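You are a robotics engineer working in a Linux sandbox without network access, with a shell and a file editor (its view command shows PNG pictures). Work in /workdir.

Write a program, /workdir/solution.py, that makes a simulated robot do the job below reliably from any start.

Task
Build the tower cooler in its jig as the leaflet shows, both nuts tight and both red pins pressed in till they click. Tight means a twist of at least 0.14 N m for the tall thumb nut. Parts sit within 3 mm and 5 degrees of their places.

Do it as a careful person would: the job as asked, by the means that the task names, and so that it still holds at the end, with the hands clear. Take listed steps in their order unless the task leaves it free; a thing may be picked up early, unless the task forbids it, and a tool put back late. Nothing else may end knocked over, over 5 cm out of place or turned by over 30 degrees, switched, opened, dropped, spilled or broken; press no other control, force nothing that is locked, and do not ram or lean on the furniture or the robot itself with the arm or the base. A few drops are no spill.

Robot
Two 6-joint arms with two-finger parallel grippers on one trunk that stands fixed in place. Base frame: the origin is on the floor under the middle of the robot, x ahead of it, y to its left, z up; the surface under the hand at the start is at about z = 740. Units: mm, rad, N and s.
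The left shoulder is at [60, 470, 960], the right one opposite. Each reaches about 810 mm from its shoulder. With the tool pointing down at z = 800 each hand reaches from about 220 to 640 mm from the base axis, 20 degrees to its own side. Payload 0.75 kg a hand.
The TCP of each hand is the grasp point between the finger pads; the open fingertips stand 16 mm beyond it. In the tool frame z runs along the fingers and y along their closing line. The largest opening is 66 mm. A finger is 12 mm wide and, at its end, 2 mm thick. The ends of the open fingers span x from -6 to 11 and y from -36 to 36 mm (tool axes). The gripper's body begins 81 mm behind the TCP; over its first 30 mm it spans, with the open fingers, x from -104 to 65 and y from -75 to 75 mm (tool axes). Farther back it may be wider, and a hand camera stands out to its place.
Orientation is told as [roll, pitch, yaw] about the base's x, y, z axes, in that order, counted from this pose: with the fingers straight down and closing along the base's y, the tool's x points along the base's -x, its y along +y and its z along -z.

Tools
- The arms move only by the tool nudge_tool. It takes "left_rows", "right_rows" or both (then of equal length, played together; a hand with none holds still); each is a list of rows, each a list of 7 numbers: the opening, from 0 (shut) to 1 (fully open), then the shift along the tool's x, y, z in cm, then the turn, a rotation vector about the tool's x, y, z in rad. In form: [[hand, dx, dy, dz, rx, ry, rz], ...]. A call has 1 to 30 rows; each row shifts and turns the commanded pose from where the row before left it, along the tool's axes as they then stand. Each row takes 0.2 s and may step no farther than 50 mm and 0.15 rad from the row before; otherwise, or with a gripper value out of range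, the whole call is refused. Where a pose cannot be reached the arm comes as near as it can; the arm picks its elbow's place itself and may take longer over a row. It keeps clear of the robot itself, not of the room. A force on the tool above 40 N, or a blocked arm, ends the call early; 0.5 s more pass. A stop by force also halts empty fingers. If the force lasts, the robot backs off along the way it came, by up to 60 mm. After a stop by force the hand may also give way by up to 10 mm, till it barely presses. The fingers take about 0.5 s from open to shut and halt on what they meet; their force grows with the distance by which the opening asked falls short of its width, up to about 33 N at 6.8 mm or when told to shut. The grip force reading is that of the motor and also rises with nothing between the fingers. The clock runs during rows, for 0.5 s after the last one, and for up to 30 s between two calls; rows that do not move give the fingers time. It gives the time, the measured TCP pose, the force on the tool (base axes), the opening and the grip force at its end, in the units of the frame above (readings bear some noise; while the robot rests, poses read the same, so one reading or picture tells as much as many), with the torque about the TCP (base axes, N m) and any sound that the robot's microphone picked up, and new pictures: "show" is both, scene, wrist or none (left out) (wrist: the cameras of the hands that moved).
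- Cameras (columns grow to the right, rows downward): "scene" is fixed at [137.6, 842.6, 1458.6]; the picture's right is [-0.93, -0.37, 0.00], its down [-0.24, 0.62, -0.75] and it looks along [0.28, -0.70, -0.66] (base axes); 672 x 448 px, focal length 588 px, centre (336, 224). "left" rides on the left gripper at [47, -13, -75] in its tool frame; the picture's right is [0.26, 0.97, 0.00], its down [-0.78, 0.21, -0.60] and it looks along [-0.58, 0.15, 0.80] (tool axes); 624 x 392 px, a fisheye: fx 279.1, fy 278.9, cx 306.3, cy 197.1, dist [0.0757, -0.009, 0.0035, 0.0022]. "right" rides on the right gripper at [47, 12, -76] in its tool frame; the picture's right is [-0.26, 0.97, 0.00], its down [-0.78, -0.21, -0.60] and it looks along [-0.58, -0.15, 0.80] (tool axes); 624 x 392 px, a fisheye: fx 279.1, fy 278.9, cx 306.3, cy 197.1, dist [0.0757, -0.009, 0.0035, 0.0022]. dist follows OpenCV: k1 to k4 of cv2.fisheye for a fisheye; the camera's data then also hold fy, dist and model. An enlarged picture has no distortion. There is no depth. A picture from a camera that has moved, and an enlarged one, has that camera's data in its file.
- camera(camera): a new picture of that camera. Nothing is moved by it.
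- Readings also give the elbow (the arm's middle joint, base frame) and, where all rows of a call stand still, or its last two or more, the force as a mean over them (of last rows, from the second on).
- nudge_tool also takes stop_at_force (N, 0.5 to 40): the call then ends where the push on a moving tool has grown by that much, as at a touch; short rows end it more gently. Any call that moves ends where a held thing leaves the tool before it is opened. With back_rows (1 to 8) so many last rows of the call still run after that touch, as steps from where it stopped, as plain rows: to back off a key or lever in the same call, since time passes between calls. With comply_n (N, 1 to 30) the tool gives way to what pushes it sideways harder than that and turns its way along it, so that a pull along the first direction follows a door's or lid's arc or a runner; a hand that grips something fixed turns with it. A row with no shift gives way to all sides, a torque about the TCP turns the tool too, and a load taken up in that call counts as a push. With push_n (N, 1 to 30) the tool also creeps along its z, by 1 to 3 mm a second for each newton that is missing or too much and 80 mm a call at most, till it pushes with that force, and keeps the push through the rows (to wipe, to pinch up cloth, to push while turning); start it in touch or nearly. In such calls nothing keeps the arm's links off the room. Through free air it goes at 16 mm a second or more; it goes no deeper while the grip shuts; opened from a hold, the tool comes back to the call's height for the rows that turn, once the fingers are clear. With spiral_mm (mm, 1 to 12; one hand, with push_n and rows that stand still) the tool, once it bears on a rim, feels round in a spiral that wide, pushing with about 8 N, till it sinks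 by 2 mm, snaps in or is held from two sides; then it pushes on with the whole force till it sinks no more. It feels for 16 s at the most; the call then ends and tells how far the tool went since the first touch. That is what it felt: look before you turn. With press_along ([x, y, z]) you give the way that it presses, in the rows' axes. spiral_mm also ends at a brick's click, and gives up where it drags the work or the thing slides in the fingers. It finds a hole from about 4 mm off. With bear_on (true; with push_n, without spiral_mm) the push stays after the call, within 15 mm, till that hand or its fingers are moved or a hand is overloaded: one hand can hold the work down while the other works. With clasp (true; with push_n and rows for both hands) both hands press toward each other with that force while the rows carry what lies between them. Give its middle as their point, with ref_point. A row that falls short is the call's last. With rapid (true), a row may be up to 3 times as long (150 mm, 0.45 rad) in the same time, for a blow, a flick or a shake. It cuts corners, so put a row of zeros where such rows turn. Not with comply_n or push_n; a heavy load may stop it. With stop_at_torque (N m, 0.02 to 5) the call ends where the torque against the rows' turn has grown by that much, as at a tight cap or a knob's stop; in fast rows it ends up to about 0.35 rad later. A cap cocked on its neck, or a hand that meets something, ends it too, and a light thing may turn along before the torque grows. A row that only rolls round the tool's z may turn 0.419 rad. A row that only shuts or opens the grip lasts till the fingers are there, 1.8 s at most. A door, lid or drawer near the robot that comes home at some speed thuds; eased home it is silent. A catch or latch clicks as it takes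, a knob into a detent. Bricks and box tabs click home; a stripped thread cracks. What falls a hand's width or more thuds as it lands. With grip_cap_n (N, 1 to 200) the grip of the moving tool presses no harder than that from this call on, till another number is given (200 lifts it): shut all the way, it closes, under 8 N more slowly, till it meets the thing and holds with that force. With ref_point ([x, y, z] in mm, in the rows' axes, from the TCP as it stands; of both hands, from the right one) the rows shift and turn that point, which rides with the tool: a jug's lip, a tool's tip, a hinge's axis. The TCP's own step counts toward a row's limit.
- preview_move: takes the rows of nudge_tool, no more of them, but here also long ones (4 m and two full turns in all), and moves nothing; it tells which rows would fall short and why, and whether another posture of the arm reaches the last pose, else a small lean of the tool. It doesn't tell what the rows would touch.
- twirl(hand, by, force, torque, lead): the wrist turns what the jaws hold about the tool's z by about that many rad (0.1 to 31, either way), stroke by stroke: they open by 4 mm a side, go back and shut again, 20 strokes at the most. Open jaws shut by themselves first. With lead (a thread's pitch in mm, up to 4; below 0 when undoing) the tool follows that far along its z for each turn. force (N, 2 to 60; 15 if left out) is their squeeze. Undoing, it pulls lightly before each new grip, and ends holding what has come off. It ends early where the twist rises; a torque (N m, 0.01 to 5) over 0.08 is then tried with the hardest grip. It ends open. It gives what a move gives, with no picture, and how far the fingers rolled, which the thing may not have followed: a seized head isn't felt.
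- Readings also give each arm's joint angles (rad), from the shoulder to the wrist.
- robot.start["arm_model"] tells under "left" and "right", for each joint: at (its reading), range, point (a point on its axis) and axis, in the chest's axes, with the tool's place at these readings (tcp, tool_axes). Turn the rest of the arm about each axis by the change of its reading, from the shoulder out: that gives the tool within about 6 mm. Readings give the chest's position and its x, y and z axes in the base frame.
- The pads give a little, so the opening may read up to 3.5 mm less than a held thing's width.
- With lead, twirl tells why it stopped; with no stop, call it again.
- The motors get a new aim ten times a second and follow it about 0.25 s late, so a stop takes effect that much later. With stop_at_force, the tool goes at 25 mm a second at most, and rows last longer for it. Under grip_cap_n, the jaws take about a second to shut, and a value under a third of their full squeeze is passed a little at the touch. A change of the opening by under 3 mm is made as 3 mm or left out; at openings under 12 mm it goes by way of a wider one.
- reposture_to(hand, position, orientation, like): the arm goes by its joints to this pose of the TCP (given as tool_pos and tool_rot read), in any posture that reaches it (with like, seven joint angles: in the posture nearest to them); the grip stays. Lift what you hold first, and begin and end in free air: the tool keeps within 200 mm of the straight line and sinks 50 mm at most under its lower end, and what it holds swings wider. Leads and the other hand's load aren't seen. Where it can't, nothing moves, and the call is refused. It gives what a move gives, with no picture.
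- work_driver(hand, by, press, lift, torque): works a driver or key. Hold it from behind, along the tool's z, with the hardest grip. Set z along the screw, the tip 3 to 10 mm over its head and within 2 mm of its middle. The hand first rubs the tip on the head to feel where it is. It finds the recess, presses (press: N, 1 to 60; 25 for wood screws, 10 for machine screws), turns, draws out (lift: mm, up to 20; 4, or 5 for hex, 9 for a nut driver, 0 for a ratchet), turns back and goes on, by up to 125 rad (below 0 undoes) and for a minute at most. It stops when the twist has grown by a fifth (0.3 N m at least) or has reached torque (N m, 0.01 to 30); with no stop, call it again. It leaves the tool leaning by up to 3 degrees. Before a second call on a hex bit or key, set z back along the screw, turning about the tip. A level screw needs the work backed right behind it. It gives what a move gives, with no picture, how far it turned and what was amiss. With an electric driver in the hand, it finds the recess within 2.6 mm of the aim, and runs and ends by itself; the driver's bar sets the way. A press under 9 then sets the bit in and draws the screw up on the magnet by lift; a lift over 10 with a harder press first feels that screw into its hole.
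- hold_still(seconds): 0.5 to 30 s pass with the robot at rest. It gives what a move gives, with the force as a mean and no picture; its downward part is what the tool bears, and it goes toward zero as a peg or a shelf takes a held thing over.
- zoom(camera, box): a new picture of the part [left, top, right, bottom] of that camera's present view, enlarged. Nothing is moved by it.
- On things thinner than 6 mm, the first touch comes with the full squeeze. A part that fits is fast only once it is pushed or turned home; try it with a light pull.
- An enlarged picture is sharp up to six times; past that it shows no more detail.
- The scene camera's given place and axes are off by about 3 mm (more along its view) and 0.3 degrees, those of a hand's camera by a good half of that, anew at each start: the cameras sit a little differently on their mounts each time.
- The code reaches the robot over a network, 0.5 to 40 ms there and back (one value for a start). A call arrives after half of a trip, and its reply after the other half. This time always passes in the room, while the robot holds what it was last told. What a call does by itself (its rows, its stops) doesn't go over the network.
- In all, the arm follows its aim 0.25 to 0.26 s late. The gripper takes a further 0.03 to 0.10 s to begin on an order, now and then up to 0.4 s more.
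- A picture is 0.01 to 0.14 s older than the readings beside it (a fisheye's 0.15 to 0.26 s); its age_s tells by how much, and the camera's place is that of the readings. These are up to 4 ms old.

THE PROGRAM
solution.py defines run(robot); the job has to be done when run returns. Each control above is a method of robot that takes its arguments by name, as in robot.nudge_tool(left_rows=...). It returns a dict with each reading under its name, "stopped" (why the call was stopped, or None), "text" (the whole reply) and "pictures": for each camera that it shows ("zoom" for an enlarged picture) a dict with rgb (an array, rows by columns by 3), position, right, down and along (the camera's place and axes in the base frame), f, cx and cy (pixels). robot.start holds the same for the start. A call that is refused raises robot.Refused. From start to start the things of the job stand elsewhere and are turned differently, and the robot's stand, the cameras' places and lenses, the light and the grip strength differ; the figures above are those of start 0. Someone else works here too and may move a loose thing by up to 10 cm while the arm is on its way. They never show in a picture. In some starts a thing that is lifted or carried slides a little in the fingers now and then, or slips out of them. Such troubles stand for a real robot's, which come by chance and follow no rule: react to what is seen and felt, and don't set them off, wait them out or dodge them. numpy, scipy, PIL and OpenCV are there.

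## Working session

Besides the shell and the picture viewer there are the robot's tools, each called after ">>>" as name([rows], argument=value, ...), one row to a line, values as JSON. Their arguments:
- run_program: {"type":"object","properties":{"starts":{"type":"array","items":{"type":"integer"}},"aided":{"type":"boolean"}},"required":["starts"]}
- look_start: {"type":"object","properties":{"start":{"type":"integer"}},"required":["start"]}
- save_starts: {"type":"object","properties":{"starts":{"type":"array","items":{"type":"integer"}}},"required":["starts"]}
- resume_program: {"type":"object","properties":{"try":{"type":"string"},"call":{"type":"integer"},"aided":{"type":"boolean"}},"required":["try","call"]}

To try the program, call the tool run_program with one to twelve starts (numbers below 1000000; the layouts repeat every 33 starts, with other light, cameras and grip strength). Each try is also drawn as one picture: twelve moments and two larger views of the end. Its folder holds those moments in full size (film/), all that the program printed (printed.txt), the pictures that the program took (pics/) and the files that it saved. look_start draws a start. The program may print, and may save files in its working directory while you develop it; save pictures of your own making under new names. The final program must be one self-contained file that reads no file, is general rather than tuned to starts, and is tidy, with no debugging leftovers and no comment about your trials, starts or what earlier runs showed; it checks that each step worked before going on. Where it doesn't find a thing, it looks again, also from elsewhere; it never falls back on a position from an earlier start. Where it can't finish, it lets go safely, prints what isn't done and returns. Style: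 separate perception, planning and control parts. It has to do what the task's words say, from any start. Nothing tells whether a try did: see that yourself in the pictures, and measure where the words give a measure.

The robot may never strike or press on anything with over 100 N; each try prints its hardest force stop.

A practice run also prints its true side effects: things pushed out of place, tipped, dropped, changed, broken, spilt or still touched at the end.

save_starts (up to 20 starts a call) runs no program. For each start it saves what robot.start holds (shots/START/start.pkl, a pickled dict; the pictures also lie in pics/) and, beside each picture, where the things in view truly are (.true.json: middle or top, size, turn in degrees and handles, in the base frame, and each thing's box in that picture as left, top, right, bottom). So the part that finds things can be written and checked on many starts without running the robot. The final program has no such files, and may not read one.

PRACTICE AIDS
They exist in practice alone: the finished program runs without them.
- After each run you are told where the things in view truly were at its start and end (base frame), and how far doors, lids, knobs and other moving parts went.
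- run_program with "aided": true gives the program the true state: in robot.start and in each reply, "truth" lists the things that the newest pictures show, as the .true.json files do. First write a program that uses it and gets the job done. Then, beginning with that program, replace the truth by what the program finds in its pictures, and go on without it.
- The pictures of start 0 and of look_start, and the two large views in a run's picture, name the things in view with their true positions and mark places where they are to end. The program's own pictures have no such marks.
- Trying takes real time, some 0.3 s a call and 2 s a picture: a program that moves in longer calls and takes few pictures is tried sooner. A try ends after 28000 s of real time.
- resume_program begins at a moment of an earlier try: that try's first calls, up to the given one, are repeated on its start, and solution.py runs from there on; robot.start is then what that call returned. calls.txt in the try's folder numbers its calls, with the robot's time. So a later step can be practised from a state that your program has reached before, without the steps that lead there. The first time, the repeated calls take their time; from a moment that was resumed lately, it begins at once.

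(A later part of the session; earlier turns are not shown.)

```bash
cd /workdir; cat src/c_kinematics.py src/e_y_tower.py src/j_fasten.py; cat dev/ed.py dev/x_dbg.py dev/x_run1.py
```

```text
# =====================================================================================
# Kinematics of one arm
# =====================================================================================

POINTING_DOWN = np.diag([-1.0, 1, -1])


def read_pose(reply, hand):
    R = Rotation.from_euler("xyz", reply[hand + "_tool_rot"]).as_matrix() @ POINTING_DOWN
    return pose(R, reply[hand + "_tool_pos"])


def camera_pose(picture):
    u, _, v = np.linalg.svd(np.array([picture["right"], picture["down"], picture["along"]]).T)
    return pose(u @ v, picture["position"])


class Chain:
    """Shoulder, elbow and a spherical wrist, always in the posture with the elbow up."""

    UPPER, CRANK, FORE, HAND = np.hypot(300, 60), np.arctan2(60, 300), 300.0, 200.0
    REACH = 599.0
    LOW = np.array([-2.9, -1.7, 0.2, -2.75, 0.2, -3.0])
    HIGH = np.array([2.9, 1.2, 2.8, 2.75, 2.12, 3.0])

    def __init__(self, hand, offset):
        self.side, self.offset = 1 if hand == "right" else -1, offset
        self.shoulder = np.array([60.0, -470.0 * self.side, 960.0])

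    def links(self, q):
        """The forearm's frame, the tool's pose, and each joint's axis and a point on it."""
        s = self.side
        swing = rot_z(s * q[0])
        elbow = self.shoulder + swing @ rot_y(q[1]) @ (60.0, 0, 300.0)
        fore = swing @ rot_y(q[1] + q[2])
        wrist = elbow + self.FORE * fore[:, 2]
        rolled = fore @ rot_z(s * q[3])
        R = rolled @ rot_y(q[4]) @ rot_z(s * q[5])
        axes = [s * UP, swing[:, 1], swing[:, 1], s * fore[:, 2], rolled[:, 1], s * R[:, 2]]
        points = [self.shoulder, self.shoulder, elbow, wrist, wrist, wrist]
        return pose(fore, elbow), pose(R, wrist + self.HAND * R[:, 2]), np.array(axes), np.array(points)

    def pose(self, q):
        return self.links(q)[1]

    def slopes(self, q):
        """The tool's step, in its own axes, for a turn of each joint."""
        _, T, axes, points = self.links(q)
        return np.c_[np.cross(axes, T[:3, 3] - points) @ T[:3, :3], axes @ T[:3, :3]].T

    def span(self, T):
        return np.linalg.norm(T[..., :3, 3] - self.HAND * T[..., :3, 2] - self.shoulder, axis=-1)

    def joints(self, T, reach=605.5):
        """The angles for one pose or an array of them; a wrist beyond the reach is drawn in."""
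        x, y, z = np.moveaxis(T[..., :3, 3] - self.HAND * T[..., :3, 2] - self.shoulder, -1, 0)
        d = np.clip(self.span(T), 50, reach)
        swing = np.arctan2(y, x)
        lift = np.arctan2(np.hypot(x, y), z) - self.CRANK - np.arccos(
            (self.UPPER ** 2 + d * d - self.FORE ** 2) / (2 * self.UPPER * d))
        bend = self.CRANK + np.arccos((d * d - self.UPPER ** 2 - self.FORE ** 2) / (2 * self.UPPER * self.FORE))
        ca, sa, cp, sp = np.cos(swing), np.sin(swing), np.cos(lift + bend), np.sin(lift + bend)
        fore = np.stack([ca * cp, sa * cp, -sp, -sa, ca, 0 * ca, ca * sp, sa * sp, cp], -1)
        M = fore.reshape(*fore.shape[:-1], 3, 3) @ T[..., :3, :3]
        return np.stack([self.side * swing, lift, bend, self.side * np.arctan2(M[..., 1, 2], M[..., 0, 2]),
                         np.arccos(np.clip(M[..., 2, 2], -1, 1)),
                         self.side * np.arctan2(M[..., 2, 1], -M[..., 2, 0])], -1)

    def strain(self, T):
        """How awkward the posture is: 0 when easy, infinite out of reach."""
        q, spare = self.joints(T) - self.offset.value, self.REACH - self.span(T)
        room = np.minimum(q - self.LOW, self.HIGH - q)
        cost = (np.maximum(1 - room / 0.3, 0) ** 2).sum(-1) * 2 + np.maximum(1 - spare / 30, 0) ** 3 * 6
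        return np.where((room.min(-1) > 0) & (spare > 0), cost + 0.25 * q[..., 3] ** 2, np.inf)


# =====================================================================================
# Perception: the tower so far, and the part in the hand
# =====================================================================================

class Tower:
    """The jig and the parts that have been put into it, by their seats."""

    def __init__(self, world):
        self.world, self.jig, self.parts = world, world.all(JIG)[0], {}

    def enter(self, seat, thing, target):
        """Note that the thing has been let go at this twin of the seat's pose."""
        self.parts[seat], thing.home, thing.thread = thing, seat.home @ inv(seat.T) @ target, None
        self.settle(seat, seat.travel)

    def settle(self, seat, height=0.0):
        """Take the seat's part to be in its place, but for the play that it has there."""
        thing = self.parts[seat]
        play = PIPE_IN_SLOT if thing.kind is PIPE else spread((0.5, 0.5, 0.2), (0.3, 0.3, 0.6))
        self.world.put(thing, shift(z=height) @ thing.home, play, self.jig)

    def see(self, view, apart=None):
        """Fit the jig together with all that is built in it."""
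        whole, parts = Shape().add(JIG.shape, pose()), [thing for thing in self.parts.values() if thing is not apart]
        for thing in parts:
            whole.add(thing.shape, thing.T)
        _fit = self.world.observe(view, self.jig, 0.3, shape=whole.done(1000), apart=parts)
        debug("jig fit", round(_fit.score, 2), _fit.samples, self.jig.T[:3, 3])

    def bias(self, view, seat):
        """How far the parts that guide into the seat stand off their places, at its mouth."""
        shifts = []
        for guide in (thing for thing in self.parts.values() if thing.kind is seat.guide):
            play = spread(0.1, (0.1, 0.4, 0.2)) if guide.kind is PIPE else spread((0.3, 0.3, 0), (0, 0, 0.2))
            self.world.loosen(guide, play)
            _fit = self.world.observe(view, guide, 0.5)
            shifts.append(carry(guide.T @ inv(guide.home), seat.mouth) - seat.mouth)
            debug("  guide", round(_fit.score, 2), _fit.samples, shifts[-1])
        return np.clip(np.mean(shifts or [np.zeros(3)], axis=0), -1.5, 1.5) * (1, 1, 0)

    def locate(self, view, seat, expected):
        """Fit the seat's part at the expected height, or wherever it shows better; gives whether it is seen."""
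        world, thing = self.world, self.parts[seat]

        def place(height):
            doubt = spread((0.8, 0.8, 1.2), 2.0) if height == expected else spread((1.5, 1.5, 2), 4)
            return world.put(thing, shift(z=height) @ thing.home, doubt, self.jig)

        def merit(height):
            fit = world.match(view, place(height))
            aside = norm(gap(self.jig.T @ thing.home, view.at @ fit.T)[:2])
            return fit.score * (aside < 6) + (height == expected) * (0.2 if thing.kind is PIPE else 0.06)

        self.see(view, thing)
        place(max([expected, *np.arange(0.01, seat.travel + seat.entry + 3, 3)], key=merit))
        fit = world.observe(view, thing, 0.42)
        debug("seated fit", round(fit.score, 2), fit.samples, show(gap(thing.home, thing.T)))
        debug_view(world, view, "seated")
        return fit.score >= 0.42 and self.height(seat) > -4.5

    def height(self, seat):
        """How high the seat's part is over its home."""
        return gap(self.parts[seat].home, self.parts[seat].T)[2]

    def in_line(self, seat):
        """Whether the seat's part stands upright in its guides, at whatever height."""
        off = gap(self.parts[seat].home, self.parts[seat].T)
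        return norm(off[:2]) < 2.8 and norm(off[3:5]) < rad(7)

    def sits(self, seat, height=0.0):
        """Whether the seat's part is at this height over its home."""
        thing = self.parts[seat]
        off = gap(shift(z=height) @ thing.home, thing.T)
        return norm(off[:2]) < 2.5 and -3.5 < off[2] < 2.5 and norm(off[3:]) < rad(4)


def play_in_grip(thing, shift_mm, turn_deg):
    """The covariance of a held part from its play about the pads, told in the tool's axes."""
    axes = adjoint(inv(thing.T) @ shift(z=FINGER_TIP - 5))
    return axes @ spread(np.array(shift_mm), np.array(turn_deg)) @ axes.T


def see_load(world, view, thing):
    """Fit the held part, which may have slid, swung or rolled in the fingers."""
    world.loosen(thing, play_in_grip(thing, (0.7, 0.1, 0.7), (0.4, 1.5, 0.4)))
    before = thing.T  # dev
    changes = [inv(thing.T) @ turn_about((0, 0, FINGER_TIP - 5), (0, swing, roll)) @ thing.T
               for swing in range(-24, 25, 6) for roll in ((0, -6, 6) if thing.kind is PIPE else (0,))]
    fit = world.match_widely(view, thing, play_in_grip(thing, (3, 0.3, 3), (1.5, 9, 4)), changes, 0.7)
    if fit.score > 0.3:
        world.accept(view, thing, fit)
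    debug("load fit", round(fit.score, 2), fit.samples, show(gap(inv(before), inv(thing.T))))


def match_lying(world, view, thing):
    """Fit a part on the table, which may have been nudged, and may lie tipped or on the edge of something."""
    world.loosen(thing, on_table(thing.T, 2.5, 6 if thing.kind.round else 2.5, 0))
    tilts = [turn_about(thing.shape.middle, 10 * rot_z(side)[:, 0] @ thing.T[:3, :3])
             for side in rad(np.arange(0, 360, 45))]
    on_end = thing.kind.round and abs(thing.T[2, 2]) > 0.99
    return world.match_widely(view, thing, about_middle(thing.shape, 2, 7), tilts, 0.0 if on_end else 0.55)


# =====================================================================================
# Control: turning the nuts and pressing the pins
# =====================================================================================

class Thread:
    """How far a nut still has to go, and the twists (N m) that it has shown.

    The pads of a leaning hand rub on a free nut too, so only what goes beyond that counts."""

    PITCH, BEARING, FREE_RUNNING = 1.0, 0.15, 0.07

    def __init__(self, to_go):
        self.to_go, self.running, self.bearing = to_go, [], []

    def rubbing(self, lean):
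        if len(self.running) < 3:
            return 0.35 * np.sin(lean)
        return min(np.median(self.running[-40:]), 0.04 + 0.45 * np.sin(lean))

    def twist(self):
        """The twist that two sweeps have shown."""
        return sorted(self.bearing)[-2] if len(self.bearing) > 1 else 0.0

    def is_tight(self):
        """Whether the twist is over the 0.14 N m asked for; at first a good deal more is tried for."""
        return self.twist() >= np.interp(len(self.bearing), (2, 14, 50), (0.22, 0.17, 0.145))


def wring(arm, thread, T, span):
    """Turn a nut from T till it is tight or the fingers come off it: by long strokes till it bears,
    then by sweeps of a few degrees, in which the pads do not creep and the twist can be read."""
    def squeeze_and_roll(opening, start, end, **options):
        if arm.hand.width < NUT_HEAD - 9:
            return 0.0
        stopped = arm.roll(opening, end, **options)["stopped"]
        debug("wrung", round(thread.to_go, 2), round(np.degrees(end - start)), round(arm.twist(), 3), arm.hand.width, arm.reply[arm.name + "_grasp_force"], arm.force(), bool(stopped))
        if stopped or arm.hand.width < NUT_HEAD - 9:
            return 0.11
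        thread.to_go -= thread.PITCH * 0.95 * np.cos(lean) * (end - start) / (2 * np.pi)
        return (arm.twist() - thread.rubbing(lean)) * (1 + 0.6 * np.sin(lean))

    wide, lean, doubt, first = NUT_HEAD + 6, lean_of(T), len(thread.bearing[:2]), thread.to_go
    arm.poise(T)
    for dry in range(8):
        arm.roll(wide, (-1) ** dry * min(span / 2, rad(20)))
        if arm.centre(T) < 1.5 and dry > 1:
            break
    while (not thread.is_tight() and arm.hand.width > NUT_HEAD - 9
           and thread.to_go > min(first, 0) - 3 and len(thread.bearing) < 90):
        sweeps = len(thread.bearing)
        short = doubt and (span > rad(35) or sweeps % 3 == 2)
        start = rad((-12, 0, -6)[sweeps % 3]) if short else -span / 2
        arm.roll(wide, start)
        arm.centre(T @ shift(z=1.5 * (sweeps > 12)))
        if short:
            twist = max(squeeze_and_roll(0.0, start + angle, start + angle + rad(4)) for angle in rad([0, 4, 8]))
        else:
            opening = NUT_HEAD - 4.5 if thread.to_go > first - 1 > 3 else 0.0
            limit = thread.BEARING * (1 + bool(doubt)) + thread.rubbing(lean)
            twist = squeeze_and_roll(opening, start, span / 2, stop_at_torque=limit)
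        if doubt:
            doubt = 2 if twist > thread.FREE_RUNNING else doubt - 1
            thread.bearing = thread.bearing + [twist] if doubt or thread.to_go < 0.5 else []
        elif twist > 0.1 or arm.hand.width < NUT_HEAD - 3 or thread.to_go < -1.2:
            doubt = 1
        else:
            thread.running.append(arm.twist())
    arm.roll(wide, 0.0)
    debug("twists", round(thread.to_go, 2), round(thread.rubbing(lean), 2), np.round(thread.bearing, 2))


def turn_nut(handler, seat, thread):
    """Set the fingers round the nut, turn it till it feels tight, and take them off again."""
    world, jig, nut = handler.world, handler.jig, handler.tower.parts[seat]
    hand, tools = best_stroke(world, nut, (jig.T @ seat.home)[:3, 3])
    if hand is None:
        raise Stuck("there is no room to turn a nut")
    span = rad(5) * (len(tools) - 1)
    middle, arm = inv(jig.T) @ tools[0] @ pose(rot_z(span / 2)), handler.scout.call(hand)
    debug("screw", hand.name, np.degrees(span), np.degrees(lean_of(middle)))
    arm.opening = NUT_HEAD + 6
    arm.travel(Room(world), arm.chain.joints(jig.T @ middle @ shift(z=-38)))
    for _ in range(6):
        handler.see_closely(arm, nut)
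        T = jig.T @ shift(*np.clip((nut.T - nut.home)[:2, 3], -1, 1)) @ middle
        for back in (26, 18, 11, 6, 2, 0):
            arm.ease(T @ shift(z=-back), back < 18)
        wring(arm, thread, T, min(span, rad(120)))
        arm.line(T @ shift(z=-38), 60, rest=1)
        if thread.is_tight():
            return
    raise Mishap("the nut has not become tight")


def screw_down(handler, seat):
    """Tighten the nut that stands on its stud, and see from the side that it has come down."""
    nut = handler.tower.parts[seat]
    nut.thread = nut.thread or Thread(seat.travel)
    for allowed in (1.3, 2.5, 4.0):
        turn_nut(handler, seat, nut.thread)
        handler.inspect(seat, aslant=rad(48))
        debug("nut height", handler.tower.height(seat))
        if handler.tower.height(seat) < allowed:
            print(f"the nut is tight, with a twist of {nut.thread.twist():.2f} N m")
            return
        nut.thread.to_go, nut.thread.bearing = handler.tower.height(seat), []
    raise Mishap("the nut has not come down")


def press_home(handler, seat):
    """Press the pin that stands in its hole till it clicks, and see that it is down."""
    if not any(arm.clicks for arm in handler.scout.arms):
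        handler.poke(seat, (8, 14, 20, 25, 29, 33))
    if not any(arm.clicks for arm in handler.scout.arms):
        raise Mishap("the pin has not clicked")
    if not handler.inspect(seat) and handler.tower.height(seat) > 4.5:
        raise Mishap("the pin has not gone down")
    print("the pin has clicked")
def _p(path):
    return '/workdir/src/'+path+('' if path.endswith('.py') else '.py')
def sub(path, old, new):
    p=_p(path); s=open(p).read()
    assert s.count(old)==1,(s.count(old),old[:70]); open(p,'w').write(s.replace(old,new))
def cut(path, start, end, new):
    """Replace from `start` up to (not including) `end`; end=None means to the end of the file."""
    p=_p(path); s=open(p).read()
    assert s.count(start)==1,(s.count(start),start); a=s.index(start); b=len(s) if end is None else s.index(end,a+1)
    open(p,'w').write(s[:a]+new+s[b:])
import pickle, time, os, sys, traceback
np.set_printoptions(precision=2,suppress=True,linewidth=200)
_LOG=[None]; _ST=dict(calls=0,t=0.0,views=0,job=None,t0=time.time())
def debug(*a):
    if _LOG[0] is None: _LOG[0]=open('log.txt','w',buffering=1)
    print('[%d %.0f]'%(_ST['calls'],_ST['t']),*a,file=_LOG[0])
def show(d): return np.r_[d[:3],np.degrees(d[3:])].round(1)
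def debug_view(world,v,tag):
    im=(255*(v.rgb/255.)**.7).astype('u1'); shown=[]
    for t in world.things:
        if t.kind is LEAFLET or (isinstance(t.parent,Hand) and t.parent is not v.hand): continue
        T=world.expect(v,t)[0]
        m=carry(T,t.shape.middle)
        if m[2]<0 or np.abs(v.pixels(m)-312).max()>312+t.shape.radius*v.f/max(m[2],20): continue
        shown.append((t.kind.name,T,'held' if t.parent is v.hand else t.parent and t.parent.kind.name))
        P,uv,n=edge_samples(v,t.shape,T,world.in_front(v,t.shape,T,(t,)),count=500,pitch=5)
        for x,y in uv.round().astype(int): im[y:y+2,x:x+1]=(0,255,0) if t.parent is v.hand else (255,0,255)
    cv2.putText(im,'%d %s'%(_ST['calls'],tag),(4,16),0,.6,(255,255,0),2)
    os.makedirs('ov',exist_ok=True); _ST['views']+=1
    cv2.imwrite('ov/%04d_%s%d.jpg'%(_ST['calls'],tag,_ST['views']%10),im[...,::-1],[1,92])
    os.makedirs('raw',exist_ok=True)
    pickle.dump(dict(jpg=cv2.imencode('.jpg',v.rgb[...,::-1],[1,95])[1],f=v.f,centre=v.centre,at=v.at,things=shown,screens=[T for _,T,_ in v.screens],hand=v.hand.name,mount=v.hand.mount.T),open('raw/%04d_%s%d.pkl'%(_ST['calls'],tag,_ST['views']%10),'wb'))
class Spy:
    def __init__(self,robot): self.r=robot; self.start=robot.start; self.Refused=robot.Refused
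    def __getattr__(self,name):
        def call(**k):
            out=getattr(self.r,name)(**k); _ST['calls']+=1; _ST['t']=out.get('t',_ST['t']); _ST['last']=out
            extra={a:b for a,b in out.items() if not a.startswith(('left_','right_','chest')) and a not in('t','text','pictures','truth','stopped') and 'joints allow' not in a and 'times; it' not in a and 'so far' not in a}
            if extra: debug('EXTRA',name,extra)
            if out.get('stopped'): debug('STOPPED',name,out['stopped'])
            return out
        return call
_KINDS={k.name:k for k in FIXTURES+PARTS}
class _P(pickle.Pickler):
    def persistent_id(self,o):
        if isinstance(o,Spy): return ('robot',)
        if isinstance(o,Kind): return ('kind',o.name)
        if isinstance(o,type) and o.__name__ in globals() and globals()[o.__name__] is o and o.__module__==Kind.__module__: return ('class',o.__name__)
        for k in _KINDS.values():
            if o is k.shape: return ('shape',k.name)
    def reducer_override(self,o):
        c=type(o)
        if not isinstance(o,type) and c.__module__==Kind.__module__ and c is not Kind and hasattr(o,'__dict__') and not callable(o):
            return object.__new__,(c,),o.__dict__
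        return NotImplemented
def save_state(job,name):
    for a in job.arms: a.reply={k:v for k,v in a.reply.items() if k not in('pictures','truth','arm_model')}
    job.trouble=None
    with open(name,'wb') as f: _P(f).dump((job,_ST['calls']))
def load_state(name,robot):
    class U(pickle.Unpickler):
        def persistent_load(self,p): return robot if p[0]=='robot' else _KINDS[p[1]] if p[0]=='kind' else _KINDS[p[1]].shape if p[0]=='shape' else globals()[p[1]]
    job,_ST['calls']=U(open(name,'rb')).load()
    for h in job.world.hands: h.chain.offset=h.offset
    return job
def checkpoint(job):
    n=19-len(job.to_do); save_state(job,'ck_%02d.pkl'%n); debug('CHECKPOINT',n,'call',_ST['calls'],'cpu %.0f'%time.process_time(),'wall %.0f'%(time.time()-_ST['t0']))

_ARM=[]
def debug_arm(a):
    _ARM.append((_ST['calls'],a.name,a.command.copy(),a.goal.copy(),a.hand.reading.copy(),a.heading.copy(),a.trailing(a.goal),a.reply[a.name+'_force'],a.reply[a.name+'_torque'],a.hand.load and a.hand.load.kind.name))
def upgrade(job):
    new=leaflet_steps(); n=19-len(job.to_do)
    job.tower.parts={next(q for q in new if q.kind is s.kind and norm((q.home-s.home)[:3,3])<2):t for s,t in job.tower.parts.items()}
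    job.to_do,job.done,job.seat,job.trouble=new[n:],new[:n],None,None
    for t in job.world.things: t.__dict__.setdefault('tints',[]); t.__dict__.setdefault('thread',None)
    for a in job.arms: a.clicks=0
    job.scout.riddles=[]
def begin(robot):
    """A fresh job, or the one named in resume.txt when the robot's clock has run."""
    if robot.start.get('t',0)>1:
        job=load_state(open('/workdir/resume.txt').read().strip(),robot); debug('RESUMED',len(job.to_do)); upgrade(job)
        for a in job.arms: a.reply=dict(a.reply,**robot.start)
        if not hasattr(job,'scene_lens'): job.scene_lens=pickle.load(open('/workdir/shots/%s/start.pkl'%open('/workdir/resume.txt').read().split('start')[1].split('/')[0],'rb'))['pictures']['scene']
        return job,False
    job=Job(robot); job.scene_lens={k:v for k,v in robot.start['pictures']['scene'].items() if k!='rgb'}
    return job,True
def finish():
    pickle.dump(_ARM,open('arm.pkl','wb'))

def peek(job,tag,point,radius=60):
    import json
    lens=job.scene_lens
    C=camera_pose(lens); m=carry(inv(C),point); uv=m[:2]/m[2]*lens['f']+(lens['cx'],lens['cy']); h=radius*lens['f']/m[2]
    im=job.robot.zoom(camera='scene',box=[float(v) for v in (uv[0]-h,uv[1]-h,uv[0]+h,uv[1]+h)])['pictures']['zoom']['rgb']
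    im=(255*(im/255.)**.8).astype('u1'); cv2.putText(im,'%d %s'%(_ST['calls'],tag),(4,16),0,.6,(255,255,0),2)
    os.makedirs('ov',exist_ok=True); cv2.imwrite('ov/%04d_peek.jpg'%_ST['calls'],im[...,::-1],[1,92])
def run(robot):
    robot=Spy(robot); job,fresh=begin(robot)
    try:
        if fresh:
            job.prepare()
            for h in job.world.hands: debug(h.name,np.degrees(h.offset.value),show(gap(h.given_mount,h.mount.T)))
        while job.to_do:
            checkpoint(job)
            job.advance()
            peek(job,'done',job.tower.jig.T[:3,3]+(0,0,70),110)
        checkpoint(job)
    except Exception as e:
        debug(traceback.format_exc()); print(repr(e), 'at step', 19-len(job.to_do))
    try: job.withdraw()
    except Exception as e: debug(traceback.format_exc()); print(repr(e))
    finish()
```

```bash
cd /workdir; cat src/e_world.py; grep -n "DRAG\|wiped\|TROUBLE" runs/031_start8/log.txt runs/031_start41/log.txt | cut -c1-220; grep -h "DRAG\|wiped" runs/03[01]_*/log.txt | cut -c1-200
```

```text
# =====================================================================================
# Perception: a Kalman filter over the arms' errors and the things' poses
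# =====================================================================================

class Angles:
    """Errors of the six joints' readings."""

    def __init__(self):
        self.value = np.zeros(6)

    def correct(self, change):
        self.value = self.value + change


class Frame:
    """A pose that the filter corrects."""

    def __init__(self, T):
        self.T = T

    def correct(self, change):
        self.T = self.T @ step(change)


class Thing(Frame):
    """Its pose is told in the base frame, or in that of its parent: a hand or a fixture."""

    def __init__(self, kind, T):
        super().__init__(T)
        self.kind, self.parent, self.home, self.thread, self.tints = kind, None, None, None, []

    @property
    def shape(self):
        return self.kind.shape

    def where(self):
        return self.T if self.parent is None else self.parent.where() @ self.T

    def middle(self):
        return carry(self.where(), self.shape.middle)

    def top_spots(self):
        """Points on its upper side where a fingertip can bear on it."""
        cloud, middle = carry(self.where(), self.shape.cloud), self.middle()
        along = self.where()[:3, np.ptp(self.shape.corners, axis=0).argmax()] * (1, 1, 0)
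        sides = (0, -0.4, 0.4) if self.kind in PLATES else (0,)
        spots = [middle + along * side * self.shape.radius for side in sides]
        if self.kind is PIPE:
            spots = carry(self.where(), [(0, 0, 3), (0, LEG, 45), (0, -LEG, 45)])
        return [np.r_[spot[:2], height_near(cloud, spot, 6)] for spot in spots]


class Hand:
    """What is known of one hand: its readings, their errors, its camera's mount and its load."""

    OFFSET = np.diag(rad([0.7, 0.5, 0.5, 3.0, 3.0, 3.0]) ** 2)
    SLOP = np.diag(rad([0.06, 0.06, 0.08, 0.25, 0.25, 0.25]) ** 2)
    MOUNT = spread(1.5, 0.2)

    def __init__(self, name, start):
        self.name, self.lens = name, start["pictures"][name]
        self.given_mount = inv(read_pose(start, name)) @ camera_pose(self.lens)
        self.offset, self.slop, self.mount = Angles(), Angles(), Frame(self.given_mount)
        self.chain = Chain(name, self.offset)
        self.read(start)
        self.slop_at, self.load, self.shunned = self.reading, None, []

    def read(self, reply):
        self.reading = self.chain.joints(read_pose(reply, self.name))
        self.width = reply[self.name + "_width"]

    def error(self):
        return self.offset.value + self.slop.value

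    def joints(self):
        return self.reading + self.error()

    def where(self):
        return self.chain.pose(self.joints())


def on_table(T, shift_mm, turn_deg, loose=0.15):
    """The covariance of a thing at T that may slide and turn on the table."""
    axes = np.kron(np.eye(2), T[:3, :3].T)
    return axes @ np.diag(np.r_[shift_mm, shift_mm, loose, rad([loose, loose, turn_deg])] ** 2) @ axes.T


class World:
    """All that is known of the scene, with one covariance for all of it."""

    MISFIT = spread(0.2, 0.2)

    def __init__(self, start):
        self.unknowns, self.P, self.things = [], np.zeros((0, 0)), []
        self.hands = [Hand(name, start) for name in ("left", "right")]
        for hand in self.hands:
            self.distrust(hand)

    def distrust(self, hand):
        """Forget all that has been learnt about the hand's errors."""
        hand.offset.value, hand.slop.value, hand.mount.T = np.zeros(6), np.zeros(6), hand.given_mount
        for unknown, doubt in ((hand.offset, hand.OFFSET), (hand.slop, hand.SLOP), (hand.mount, hand.MOUNT)):
            self.renew(unknown, doubt)

    def renew(self, unknown, doubt):
        """Forget what ties the unknown to all others, and give it this covariance."""
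        if unknown not in self.unknowns:
            unknown.slot = slice(len(self.P), len(self.P) + 6)
            self.unknowns.append(unknown)
            self.P = np.pad(self.P, (0, 6))
        self.P[unknown.slot] = self.P[:, unknown.slot] = 0
        self.loosen(unknown, doubt)

    def loosen(self, unknown, doubt):
        self.P[unknown.slot, unknown.slot] += doubt

    def put(self, thing, T, doubt, parent=None):
        if thing not in self.things:
            self.things.append(thing)
        for hand in self.hands:
            hand.load = thing if hand is parent else None if hand.load is thing else hand.load
        thing.T, thing.parent = T, parent
        self.renew(thing, doubt)
        return thing

    def forget(self, thing):
        self.put(thing, thing.where(), np.zeros((6, 6)))
        self.things.remove(thing)

    def all(self, kind):
        return [thing for thing in self.things if thing.kind is kind]

    def missing(self, kinds=PARTS):
        return [kind for kind in kinds if len(self.all(kind)) < kind.count]

    def moved(self, hand, reading):
        """The part of a hand's error that hangs on its posture fades as the arm moves."""
        keep = np.exp(-np.abs(reading - hand.slop_at).max() / 0.8)
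        slot, hand.slop_at = hand.slop.slot, reading
        hand.slop.value = hand.slop.value * keep
        self.P[slot] *= keep
        self.P[:, slot] *= keep
        self.loosen(hand.slop, (1 - keep ** 2) * hand.SLOP)

    def update(self, model, seen, gain, misfit):
        """Take in a pose. `model` gives its expected value and slopes; `gain` is what it tells."""
        total = np.zeros(len(self.P))
        for _ in range(3):
            expected, H = model()
            S = H @ self.P @ H.T + misfit
            K = np.linalg.solve(S, H @ self.P).T
            change = K @ (gap(expected, seen) + H @ total) - total
            for unknown in self.unknowns:
                if change[unknown.slot].any():
                    unknown.correct(change[unknown.slot])
            total += change
        self.P -= K @ (S - np.linalg.inv(gain + np.linalg.inv(S))) @ K.T
        self.P = (self.P + self.P.T) / 2

    def aim_view(self, view):
        """Bring the view's camera pose up to date."""
        self.moved(view.hand, view.reading)
        view.at = view.hand.chain.pose(view.reading + view.hand.error()) @ view.hand.mount.T

    def camera_slopes(self, view, T, held=False):
        hand, H = view.hand, np.zeros((6, len(self.P)))
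        H[:, hand.mount.slot] = -adjoint(inv(T))
        if not held:
            slopes = hand.chain.slopes(view.reading + hand.error())
            H[:, hand.offset.slot] = H[:, hand.slop.slot] = -adjoint(inv(hand.mount.T @ T)) @ slopes
        return H

    def expect(self, view, thing):
        """The thing's pose in the view's axes, and its slopes over the unknowns."""
        self.aim_view(view)
        held = thing.parent is view.hand
        T = inv(view.hand.mount.T) @ thing.T if held else inv(view.at) @ thing.where()
        H = self.camera_slopes(view, T, held)
        H[:, thing.slot] = np.eye(6)
        if isinstance(thing.parent, Thing):
            H[:, thing.parent.slot] = adjoint(inv(thing.T))
        return T, H

    def camera_doubt(self, view, T):
        """What the hand's errors alone add to the covariance of a pose T in the view's axes."""
        H = self.camera_slopes(view, T)
        return H @ self.P @ H.T + self.MISFIT

    def in_front(self, view, shape, T, apart=()):
        """The things that may hide part of the shape, in the view's axes."""
        middle, found = carry(T, shape.middle), []
        for thing in self.things:
            if thing in apart or (isinstance(thing.parent, Hand) and thing.parent is not view.hand):
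                continue
            U = inv(view.hand.mount.T) @ thing.T if thing.parent is view.hand else inv(view.at) @ thing.where()
            other = carry(U, thing.shape.middle)
            along = np.clip(other @ middle / (middle @ middle), 0, 1)
            if norm(other - along * middle) < thing.shape.radius + along * shape.radius:
                found.append((thing.shape, U, 0.5 if thing.parent is view.hand else -0.3))
        return found

    def hidden(self, thing, eye):
        """How much of the thing the others hide from the eye."""
        points = carry(thing.where(), thing.shape.cloud[::len(thing.shape.cloud) // 60 + 1])
        backs = [(other.shape, inv(other.where())) for other in self.things if other is not thing]
        return np.any([shape.hides(carry(back, eye), carry(back, points)) for shape, back in backs], axis=0).mean()

    def match(self, view, thing, shape=None, apart=(), play=0.0, **where):
        """Fit the thing to the view within what the filter and some more play allow; nothing is taken in."""
        shape = shape or thing.shape
        T, H = self.expect(view, thing)
        others = self.in_front(view, shape, T, (thing, *apart))
        return seek(view, shape, T, H @ self.P @ H.T + self.MISFIT + play, others, **where)

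    def match_widely(self, view, thing, play, changes, good):
        """Unless the thing matches well as expected, try it changed in these ways; it gets the play if that helps."""
        fit, T = self.match(view, thing), self.expect(view, thing)[0]
        if fit.score < good:
            fits = [self.match(view, thing, play=play, start=T @ change, most=28) for change in changes]
            other = max(fits, key=lambda other: other.score)
            if other.score > fit.score + 0.07:
                debug("widely", round(fit.score, 2), round(other.score, 2))
                self.loosen(thing, play)
                return other
        return fit

    def accept(self, view, thing, fit):
        """Take in a fit. The size of a small round thing tells little about how far away it is."""
        depth = np.r_[inv(fit.T)[:3, 3], 0, 0, 0] * 0.2 / thing.shape.radius * thing.kind.round
        self.update(lambda: self.expect(view, thing), fit.T, fit.info, self.MISFIT + np.outer(depth, depth))

    def observe(self, view, thing, least=0.35, **how):
        """Fit the thing, and take the fit in if it matches well enough."""
        fit = self.match(view, thing, **how)
        if fit.score >= least:
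            self.accept(view, thing, fit)
        return fit
runs/031_start8/log.txt:31:[38 59] DRAG copper pack [ 681.67 -120.89  744.21] right [-75.  129.9   0. ] 40.00000000000001
runs/031_start8/log.txt:42:[49 84] TROUBLE Mishap('the right arm was stopped: stopped in row 18 (right hand): the force on the tool passed its limit at 40 N (the readings are from after the stop); the commanded pose is n
runs/031_start8/log.txt:44:[51 87] DRAG copper pack [ 682.19 -119.2   744.2 ] right [-70.   121.24   0.  ] 40.00000000000001
runs/031_start8/log.txt:53:[61 103] TROUBLE Mishap('the right arm was stopped: out of reach') 
runs/031_start8/log.txt:55:[63 106] DRAG copper pack [ 682.56 -120.32  744.19] right [-75.  129.9   0. ] 40.00000000000001
runs/031_start8/log.txt:63:[73 120] wiped [-67.34 127.3   -0.25] [-4.5 -3.5  4.7]
runs/031_start8/log.txt:66:[81 135] DRAG copper pack [618.02   2.19 744.2 ] right [-17.32 -10.     0.  ] 40.00000000000001
runs/031_start8/log.txt:73:[91 164] wiped [-9.54 -4.45  0.04] [-5.8 -5.5  2.7]
runs/031_start8/log.txt:76:[98 176] DRAG copper pack [609.6   -3.83 744.19] right [ -7.76 -28.98   0.  ] 44.0
runs/031_start8/log.txt:84:[108 204] wiped [ -4.16 -21.86   0.08] [-3.6 -4.8  2. ]
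runs/031_start8/log.txt:87:[115 215] DRAG copper pack [606.18 -23.92 744.19] left [-70.   0.   0.] 44.0
runs/031_start8/log.txt:96:[127 249] wiped [-54.81  -4.77  -3.62] [-3.7  4.5  4. ]
runs/031_start8/log.txt:324:[320 489] TROUBLE Mishap('the thumb nut slipped out of the right hand') 
runs/031_start8/log.txt:446:[431 693] TROUBLE Misplaced('the thumb nut is not where it was') 
runs/031_start8/log.txt:624:[609 1028] TROUBLE Mishap('what looked like the copper pack is the aluminium pack') 
runs/031_start8/log.txt:907:[836 1292] TROUBLE Misplaced('the aluminium pack is not where it was') 
runs/031_start8/log.txt:911:[846 1310] DRAG aluminium pack [608.06 -24.9  744.21] left [-77.94  45.     0.  ] 48.0
runs/031_start8/log.txt:921:[860 1361] wiped [-64.12  38.54   1.13] [-1.1  2.6  4. ]
runs/031_start8/log.txt:923:[869 1383] DRAG aluminium pack [607.76 -24.59 744.2 ] left [-77.94  45.     0.  ] 48.0
runs/031_start8/log.txt:933:[883 1431] wiped [-65.4   35.75   0.97] [-1.9  2.4  3.7]
runs/031_start8/log.txt:935:[892 1452] DRAG aluminium pack [607.86 -24.53 744.2 ] left [-77.94  45.     0.  ] 48.0
runs/031_start8/log.txt:945:[906 1502] wiped [-64.93  40.3    0.38] [-0.4  0.5  2.3]
runs/031_start8/log.txt:947:[915 1523] DRAG aluminium pack [607.89 -24.1  744.21] left [-77.94  45.     0.  ] 48.0
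runs/031_start8/log.txt:957:[929 1570] wiped [-64.4   37.23   1.37] [-1.5  1.3  2.6]
runs/031_start8/log.txt:959:[938 1592] DRAG aluminium pack [603.86 -19.61 744.21] left [-69.28  40.     0.  ] 44.0
runs/031_start8/log.txt:968:[950 1632] wiped [-55.16  28.75   0.05] [-0.8  0.4  2.2]
runs/031_start8/log.txt:980:[969 1670] TROUBLE Mishap('the aluminium pack slipped out of the left hand') 
runs/031_start41/log.txt:36:[38 58] DRAG copper pack [ 682.18 -122.8   744.21] right [-75.  129.9   0. ] 40.00000000000001
runs/031_start41/log.txt:45:[49 88] wiped [-57.22 114.79  -4.51] [ 0.1 -0.1  1. ]
runs/031_start41/log.txt:48:[56 97] DRAG copper pack [ 681.95 -122.    744.19] right [-75.  129.9   0. ] 40.00000000000001
runs/031_start41/log.txt:59:[67 123] TROUBLE Mishap('the right arm was stopped: stopped in row 17 (right hand): the force on the tool passed its limit at 40 N (the readings are from after the stop); the commanded pose is
runs/031_start41/log.txt:61:[69 126] DRAG copper pack [ 682.04 -121.86  744.19] right [-75.  129.9   0. ] 40.00000000000001
runs/031_start41/log.txt:69:[79 140] wiped [-62.96 120.76  -4.19] [ 1.5  5.3 10.5]
runs/031_start41/log.txt:72:[86 149] DRAG copper pack [ 682.45 -121.92  744.2 ] right [-75.  129.9   0. ] 40.00000000000001
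runs/031_start41/log.txt:81:[97 178] wiped [-58.61 116.79  -4.48] [-0.9 -1.9  1.3]
runs/031_start41/log.txt:84:[104 187] DRAG copper pack [ 682.65 -121.8   744.2 ] right [-75.  129.9   0. ] 40.00000000000001
runs/031_start41/log.txt:94:[116 216] wiped [-65.61 121.65  -1.23] [-4.7 -4.2  2.1]
runs/031_start41/log.txt:97:[123 226] DRAG copper pack [ 682.98 -121.81  744.2 ] right [-75.  129.9   0. ] 40.00000000000001
runs/031_start41/log.txt:109:[135 253] TROUBLE Mishap('the right arm was stopped: stopped in row 22 (right hand): the force on the tool passed its limit at 40 N (the readings are from after the stop); the commanded pose 
runs/031_start41/log.txt:111:[137 256] DRAG copper pack [ 683.05 -121.87  744.2 ] right [-75.  129.9   0. ] 40.00000000000001
runs/031_start41/log.txt:121:[149 271] wiped [-70.   128.29  -8.38] [-0.9 -0.2  1.2]
runs/031_start41/log.txt:124:[159 293] DRAG copper pack [ 684.53 -120.74  744.2 ] right [-75.  129.9   0. ] 40.00000000000001
runs/031_start41/log.txt:135:[171 325] TROUBLE Mishap('the right arm was stopped: out of reach') 
runs/031_start41/log.txt:137:[173 328] DRAG copper pack [ 684.06 -121.34  744.19] right [-77.78  77.78   0.  ] 40.00000000000001
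runs/031_start41/log.txt:139:[175 334] TROUBLE Misplaced('the copper pack is not where it was') 
runs/031_start41/log.txt:142:[183 343] DRAG copper pack [677.83 -89.74 744.2 ] right [-70.71  70.71   0.  ] 44.0
runs/031_start41/log.txt:151:[194 374] wiped [-52.88  72.62  -2.3 ] [-4.7 -4.8  2.3]
runs/031_start41/log.txt:154:[201 386] DRAG copper pack [643.91 -51.53 744.2 ] right [-38.64  10.35   0.  ] 48.0
runs/031_start41/log.txt:162:[211 414] wiped [-32.41  16.49  -8.84] [-4.4 -4.   4.5]
runs/031_start41/log.txt:165:[218 425] DRAG copper pack [644.11 -51.18 744.2 ] right [-40.   0.   0.] 48.0
runs/031_start41/log.txt:174:[229 454] wiped [-31.73   4.6   -8.52] [-4.6 -3.5  3.9]
runs/031_start41/log.txt:177:[236 465] DRAG copper pack [644.87 -51.29 744.2 ] right [-40.   0.   0.] 48.0
runs/031_start41/log.txt:186:[247 493] wiped [-32.74   5.13  -8.78] [-2.7 -3.7  2.5]
runs/031_start41/log.txt:189:[254 504] DRAG copper pack [643.85 -50.78 744.2 ] right [-38.64  10.35   0.  ] 48.0
runs/031_start41/log.txt:198:[265 533] wiped [-33.12  15.55  -8.63] [-4.1 -4.2  2. ]
runs/031_start41/log.txt:201:[272 544] DRAG copper pack [643.81 -51.07 744.2 ] right [-38.64  10.35   0.  ] 48.0
runs/031_start41/log.txt:211:[284 574] wiped [-32.55  17.59  -6.27] [-3.3 -3.1  2. ]
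runs/031_start41/log.txt:573:[587 988] TROUBLE Misplaced('the thumb nut is not where it was') 
[740 1015] DRAG aluminium pack [714.88 315.65 744.21] left [-70.   0.   0.] 27.999999999999996
[750 1031] wiped [-53.04  -1.62  -0.11] [-5.3  1.5  4.1]
[750 979] DRAG aluminium pack [617.34 -99.27 744.22] right [-42.43 -42.43   0.  ] 27.999999999999996
[763 1000] wiped [-29.61 -33.58   0.4 ] [-1.7 -1.2  1.3]
[346 462] DRAG thumb nut [ 540.25 -222.22  756.3 ] right [19.32 -5.18  0.  ] 0.0
[356 490] wiped [21.44  2.89  0.29] [-4.8 -3.4  1.7]
[772 1021] DRAG cover [690.82 270.24 748.  ] left [-48.3   12.94   0.  ] 24.000000000000004
[782 1036] wiped [-33.02   9.82   0.51] [-5.1  1.7  2. ]
[769 1077] DRAG aluminium pack [555.21  36.03 744.22] left [ 0. 20.  0.] 24.000000000000004
[780 1109] wiped [ 4.09 10.65  0.31] [-6.   4.2  2.4]
[791 1090] DRAG fan [ 754.39 -403.69  780.71] right [-48.3  -12.94   0.  ] 36.0
[802 1104] wiped [-46.39 -11.26 -32.25] [-6.1 -1.6  1.1]
[38 58] DRAG copper pack [ 682.18 -122.8   744.21] right [-75.  129.9   0. ] 40.00000000000001
[49 88] wiped [-57.22 114.79  -4.51] [ 0.1 -0.1  1. ]
[56 97] DRAG copper pack [ 681.95 -122.    744.19] right [-75.  129.9   0. ] 40.00000000000001
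[69 126] DRAG copper pack [ 682.04 -121.86  744.19] right [-75.  129.9   0. ] 40.00000000000001
[79 140] wiped [-62.96 120.76  -4.19] [ 1.5  5.3 10.5]
[86 149] DRAG copper pack [ 682.45 -121.92  744.2 ] right [-75.  129.9   0. ] 40.00000000000001
[97 178] wiped [-58.61 116.79  -4.48] [-0.9 -1.9  1.3]
[104 187] DRAG copper pack [ 682.65 -121.8   744.2 ] right [-75.  129.9   0. ] 40.00000000000001
[116 216] wiped [-65.61 121.65  -1.23] [-4.7 -4.2  2.1]
[123 226] DRAG copper pack [ 682.98 -121.81  744.2 ] right [-75.  129.9   0. ] 40.00000000000001
[137 256] DRAG copper pack [ 683.05 -121.87  744.2 ] right [-75.  129.9   0. ] 40.00000000000001
[149 271] wiped [-70.   128.29  -8.38] [-0.9 -0.2  1.2]
[159 293] DRAG copper pack [ 684.53 -120.74  744.2 ] right [-75.  129.9   0. ] 40.00000000000001
[173 328] DRAG copper pack [ 684.06 -121.34  744.19] right [-77.78  77.78   0.  ] 40.00000000000001
[183 343] DRAG copper pack [677.83 -89.74 744.2 ] right [-70.71  70.71   0.  ] 44.0
[194 374] wiped [-52.88  72.62  -2.3 ] [-4.7 -4.8  2.3]
[201 386] DRAG copper pack [643.91 -51.53 744.2 ] right [-38.64  10.35   0.  ] 48.0
[211 414] wiped [-32.41  16.49  -8.84] [-4.4 -4.   4.5]
[218 425] DRAG copper pack [644.11 -51.18 744.2 ] right [-40.   0.   0.] 48.0
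[229 454] wiped [-31.73   4.6   -8.52] [-4.6 -3.5  3.9]
[236 465] DRAG copper pack [644.87 -51.29 744.2 ] right [-40.   0.   0.] 48.0
[247 493] wiped [-32.74   5.13  -8.78] [-2.7 -3.7  2.5]
[254 504] DRAG copper pack [643.85 -50.78 744.2 ] right [-38.64  10.35   0.  ] 48.0
[265 533] wiped [-33.12  15.55  -8.63] [-4.1 -4.2  2. ]
[272 544] DRAG copper pack [643.81 -51.07 744.2 ] right [-38.64  10.35   0.  ] 48.0
[284 574] wiped [-32.55  17.59  -6.27] [-3.3 -3.1  2. ]
[603 875] DRAG copper pack [618.85  72.94 744.17] left [-34.64  20.     0.  ] 27.999999999999996
[614 889] wiped [-21.79  12.14   0.07] [-6.   3.2  1.8]
[37 59] DRAG aluminium pack [577.87  56.45 744.21] left [-30.   0.   0.] 24.000000000000004
[47 93] wiped [-16.7   -4.56   0.41] [-5.8  5.3  1.4]
[54 104] DRAG aluminium pack [559.97  53.28 744.22] left [-17.32  10.     0.  ] 24.000000000000004
[65 134] wiped [-8.28  5.73  0.08] [-5.4  4.1  2.4]
[38 59] DRAG copper pack [ 681.67 -120.89  744.21] right [-75.  129.9   0. ] 40.00000000000001
[51 87] DRAG copper pack [ 682.19 -119.2   744.2 ] right [-70.   121.24   0.  ] 40.00000000000001
[63 106] DRAG copper pack [ 682.56 -120.32  744.19] right [-75.  129.9   0. ] 40.00000000000001
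[73 120] wiped [-67.34 127.3   -0.25] [-4.5 -3.5  4.7]
[81 135] DRAG copper pack [618.02   2.19 744.2 ] right [-17.32 -10.     0.  ] 40.00000000000001
[91 164] wiped [-9.54 -4.45  0.04] [-5.8 -5.5  2.7]
[98 176] DRAG copper pack [609.6   -3.83 744.19] right [ -7.76 -28.98   0.  ] 44.0
[108 204] wiped [ -4.16 -21.86   0.08] [-3.6 -4.8  2. ]
[115 215] DRAG copper pack [606.18 -23.92 744.19] left [-70.   0.   0.] 44.0
[127 249] wiped [-54.81  -4.77  -3.62] [-3.7  4.5  4. ]
[846 1310] DRAG aluminium pack [608.06 -24.9  744.21] left [-77.94  45.     0.  ] 48.0
[860 1361] wiped [-64.12  38.54   1.13] [-1.1  2.6  4. ]
[869 1383] DRAG aluminium pack [607.76 -24.59 744.2 ] left [-77.94  45.     0.  ] 48.0
[883 1431] wiped [-65.4   35.75   0.97] [-1.9  2.4  3.7]
[892 1452] DRAG aluminium pack [607.86 -24.53 744.2 ] left [-77.94  45.     0.  ] 48.0
[906 1502] wiped [-64.93  40.3    0.38] [-0.4  0.5  2.3]
[915 1523] DRAG aluminium pack [607.89 -24.1  744.21] left [-77.94  45.     0.  ] 48.0
[929 1570] wiped [-64.4   37.23   1.37] [-1.5  1.3  2.6]
[938 1592] DRAG aluminium pack [603.86 -19.61 744.21] left [-69.28  40.     0.  ] 44.0
[950 1632] wiped [-55.16  28.75   0.05] [-0.8  0.4  2.2]
```

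```bash
cd /workdir; sed -n 1,36p runs/031_start41/log.txt | cut -c1-230; echo ...; sed -n 568,600p runs/031_start41/log.txt | cut -c1-260; cat dev/t18.py | head -40; ls runs/031_start41/ov | head -40
```

```text
[5 6] blob [204. 298.] 14181 jig 0.67 0.67 [ 515. -104.]
[24 38] blob [350. 277.] 19287 jig 0.71 0.71 [ 503. -148.]
[38 58] leaflet 0.9321555
[38 58] blob [562. 464.] 4548 pipe rack 0.47 0.53 [ 614. -436.]
[38 58] blob [419. 331.] 4120 pipe rack 0.2 0.23 [ 706. -124.]
[38 58] blob [405. 355.] 8132 pipe rack 0.69 0.69 [ 584. -355.]
[38 58] blob [ 82. 273.] 4792 aluminium pack 0.87 0.87 [411. 149.]
[38 58] blob [335. 382.] 4615 aluminium pack 0.82 0.82 [362. -53.]
[38 58] blob [288.  95.] 4479 aluminium pack 0.9 0.9 [548.   9.]
[38 58] blob [81. 95.] 3995 aluminium pack 0.74 0.74 [513. 141.]
[38 58] blob [570. 342.] 3661 base 0.73 0.73 [ 430. -302.]
[38 58] blob [453. 432.] 3536 bridge 0.71 0.71 [ 324. -195.]
[38 58] blob [ 77. 377.] 1424 thumb nut 0.37 0.54 [342. 141.]
[38 58] blob [334. 223.] 466 thumb nut 0.57 0.61 [467. -45.]
[38 58] blob [574.  67.] 333 red pin 0.71 0.71 [ 609. -210.]
[38 58] blob [419. 331.] 4104 aluminium pack 0.91 0.91 [ 681. -121.]
[38 58] blob [160. 264.] 3960 aluminium pack 0.9 0.9 [628. 104.]
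[38 58] blob [289. 508.] 434 thumb nut 0.3 0.55 [469. -46.]
[38 58] blob [203. 500.] 457 thumb nut 0.77 0.77 [430. 260.]
[38 58] blob [430. 612.] 423 thumb nut 0.52 0.64 [471. -47.]
[38 58] blob [367. 444.] 4496 aluminium pack 0.85 0.85 [320. 146.]
[38 58] blob [315. 210.] 3885 aluminium pack 0.9 0.9 [460. 273.]
[38 58] blob [615. 390.] 406 thumb nut 0.32 0.65 [465. -45.]
[38 58] blob [497. 260.] 2659 fan 0.69 0.69 [ 389. -427.]
[38 58] blob [ 31. 384.] 467 thumb nut 0.44 0.57 [472. -47.]
[38 58] blob [478.  95.] 326 red pin 0.81 0.81 [ 498. -446.]
[38 58] blob [604. 362.] 222 thumb nut 0.2 0.35 [ 549. -483.]
[38 58] blob [302. 398.] 3004 pin block 0.81 0.81 [ 607. -511.]
[38 58] blob [342. 470.] 474 thumb nut 0.56 0.57 [ 546. -510.]
[38 58] blob [337. 266.] 2013 fan 0.74 0.74 [ 402. -608.]
[38 58] blob [154. 364.] 438 thumb nut 0.29 0.59 [ 539. -515.]
[38 58] plate [361. -55.] aluminium pack -> copper pack [[-0.30000001192092896, 0.8999999761581421]]
[38 58] plate [ 682. -123.] aluminium pack -> copper pack [[-0.30000001192092896, 1.0], [-0.0, 0.6000000238418579]]
[38 58] plate [631. 104.] aluminium pack -> cover [[-0.800000011920929, 0.0], [-1.0, -0.0]]
[38 58] RESCUE copper pack [ 682.18 -122.8   744.21]
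[38 58] DRAG copper pack [ 682.18 -122.8   744.21] right [-75.  129.9   0. ] 40.00000000000001
...
[584 978] CHECKPOINT 6 call 584 cpu 211 wall 1562
[584 978] MOVE thumb nut [439.4  247.56 751.  ] left direct 7.1 lean 30.0 60.0
[587 988] widely 0.23 0.34
[587 988] second opinion 0.34 None
[587 988] pick fit thumb nut 0.34 386 [0. 0. 0. 0. 0. 0.]
[587 988] TROUBLE Misplaced('the thumb nut is not where it was') 
[597 1006] examined [439.4  247.56 752.25] [(thumb nut, np.float64(0.17), array([486.56, 275.19, 758.92]), array([ 0.55, -0.83, -0.08]))]
[604 1029] examined [347.01 -32.1  752.22] [(thumb nut, np.float64(0.15), array([358.31, -65.63, 761.1 ]), array([-0.97,  0.26,  0.03]))]
[621 1080] examined [ 829.28 -336.63  873.23] [(thumb nut, np.float64(0.69), array([ 971.79, -351.04,  750.  ]), array([-0.49,  0.85,  0.19]))]
[621 1080] Traceback (most recent call last):
  File "solution.py", line 3184, in run
    job.advance()
    ~~~~~~~~~~~^^
  File "solution.py", line 3061, in advance
    self.persist(self.take_step, self.to_do[0])
    ~~~~~~~~~~~~^^^^^^^^^^^^^^^^^^^^^^^^^^^^^^^
  File "solution.py", line 2940, in persist
    return action(*args)
  File "solution.py", line 3048, in take_step
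    self.fit_part(seat)
    ~~~~~~~~~~~~~^^^^^^
  File "solution.py", line 3029, in fit_part
    handler.seat_part(*self.fetch(seat), seat)
                       ~~~~~~~~~~^^^^^^
  File "solution.py", line 3023, in fetch
    raise Stuck(f"the {seat.kind} could not be brought within reach")
<run_path>.Stuck: the thumb nut could not be brought within reach

"""t18.py run:start:ck ... : dry run of make_way and of all fetches, with ideal moves"""
import sys
exec(open('/workdir/dev/lib.py').read())
class H:
    def __init__(s,job): s.job=job; s.w=job.world; s.log=[]
    def pick(s,arm,thing,grip): s.p=thing.middle()
    def lay_down(s,arm,thing,poses):
        W=poses[0]; rack=s.w.all(RACK)[0]; s.log.append('r')
        s.w.put(thing,*((inv(rack.T)@W,PIPE_IN_SLOT,rack) if thing.kind is PIPE and W[2,2]>.9 else (W,on_table(W,1,1))))
    def drag(s,thing,hand,T,pull):
        s.log.append('g(%s %d,%d by %d,%d)'%(thing.kind.name[:3],*thing.middle()[:2],*pull[:2])); W=shift(*pull*.9)@thing.T; s.w.put(thing,W,on_table(W,1,1))
def dry(job,first=True):
    w=job.world; job.handler=h=H(job); job.scout.call=lambda hand:None; job.scout.seek=lambda *a:True
    for hand in w.hands: hand.shunned=[]
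    t0=time.process_time()
    try:
        if first: job.make_way(); h.log.append('|')
        for seat in job.to_do:
            _,thing=job.fetch(seat); h.log.append('.'); job.tower.enter(seat,thing,seat.T); job.tower.settle(seat)
    except Stuck as e: h.log.append('STUCK '+str(e)+str([t.middle().round() for t in job.loose(seat.kind)]))
    return ''.join(h.log)+' %.0fs'%(time.process_time()-t0)
if __name__=='__main__':
  for a in sys.argv[1:]:
    r,s,ck=a.split(':'); job=load_ck(f'/workdir/runs/{r}_start{s}/ck_{int(ck):02d}.pkl')
    print(a,dry(job,ck=='0'),flush=True)
0007_calibrate1.jpg
0010_calibrate2.jpg
0012_calibrate3.jpg
0026_calibrate4.jpg
0028_calibrate5.jpg
0030_calibrate6.jpg
0038_survey0.jpg
0038_survey1.jpg
0038_survey2.jpg
0038_survey3.jpg
0038_survey4.jpg
0038_survey7.jpg
0038_survey8.jpg
0038_survey9.jpg
0040_pick5.jpg
0052_scan6.jpg
0056_examine7.jpg
0056_examine8.jpg
0058_pick9.jpg
0071_pick0.jpg
0082_scan1.jpg
0086_examine2.jpg
0086_examine3.jpg
0088_pick4.jpg
0100_scan5.jpg
0104_examine6.jpg
0104_examine7.jpg
0106_pick8.jpg
0119_scan9.jpg
0123_examine0.jpg
0123_examine1.jpg
0125_pick2.jpg
0139_pick3.jpg
0154_scan4.jpg
0159_examine5.jpg
0159_examine6.jpg
0161_pick7.jpg
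0175_pick8.jpg
0179_scan9.jpg
0183_examine0.jpg
```

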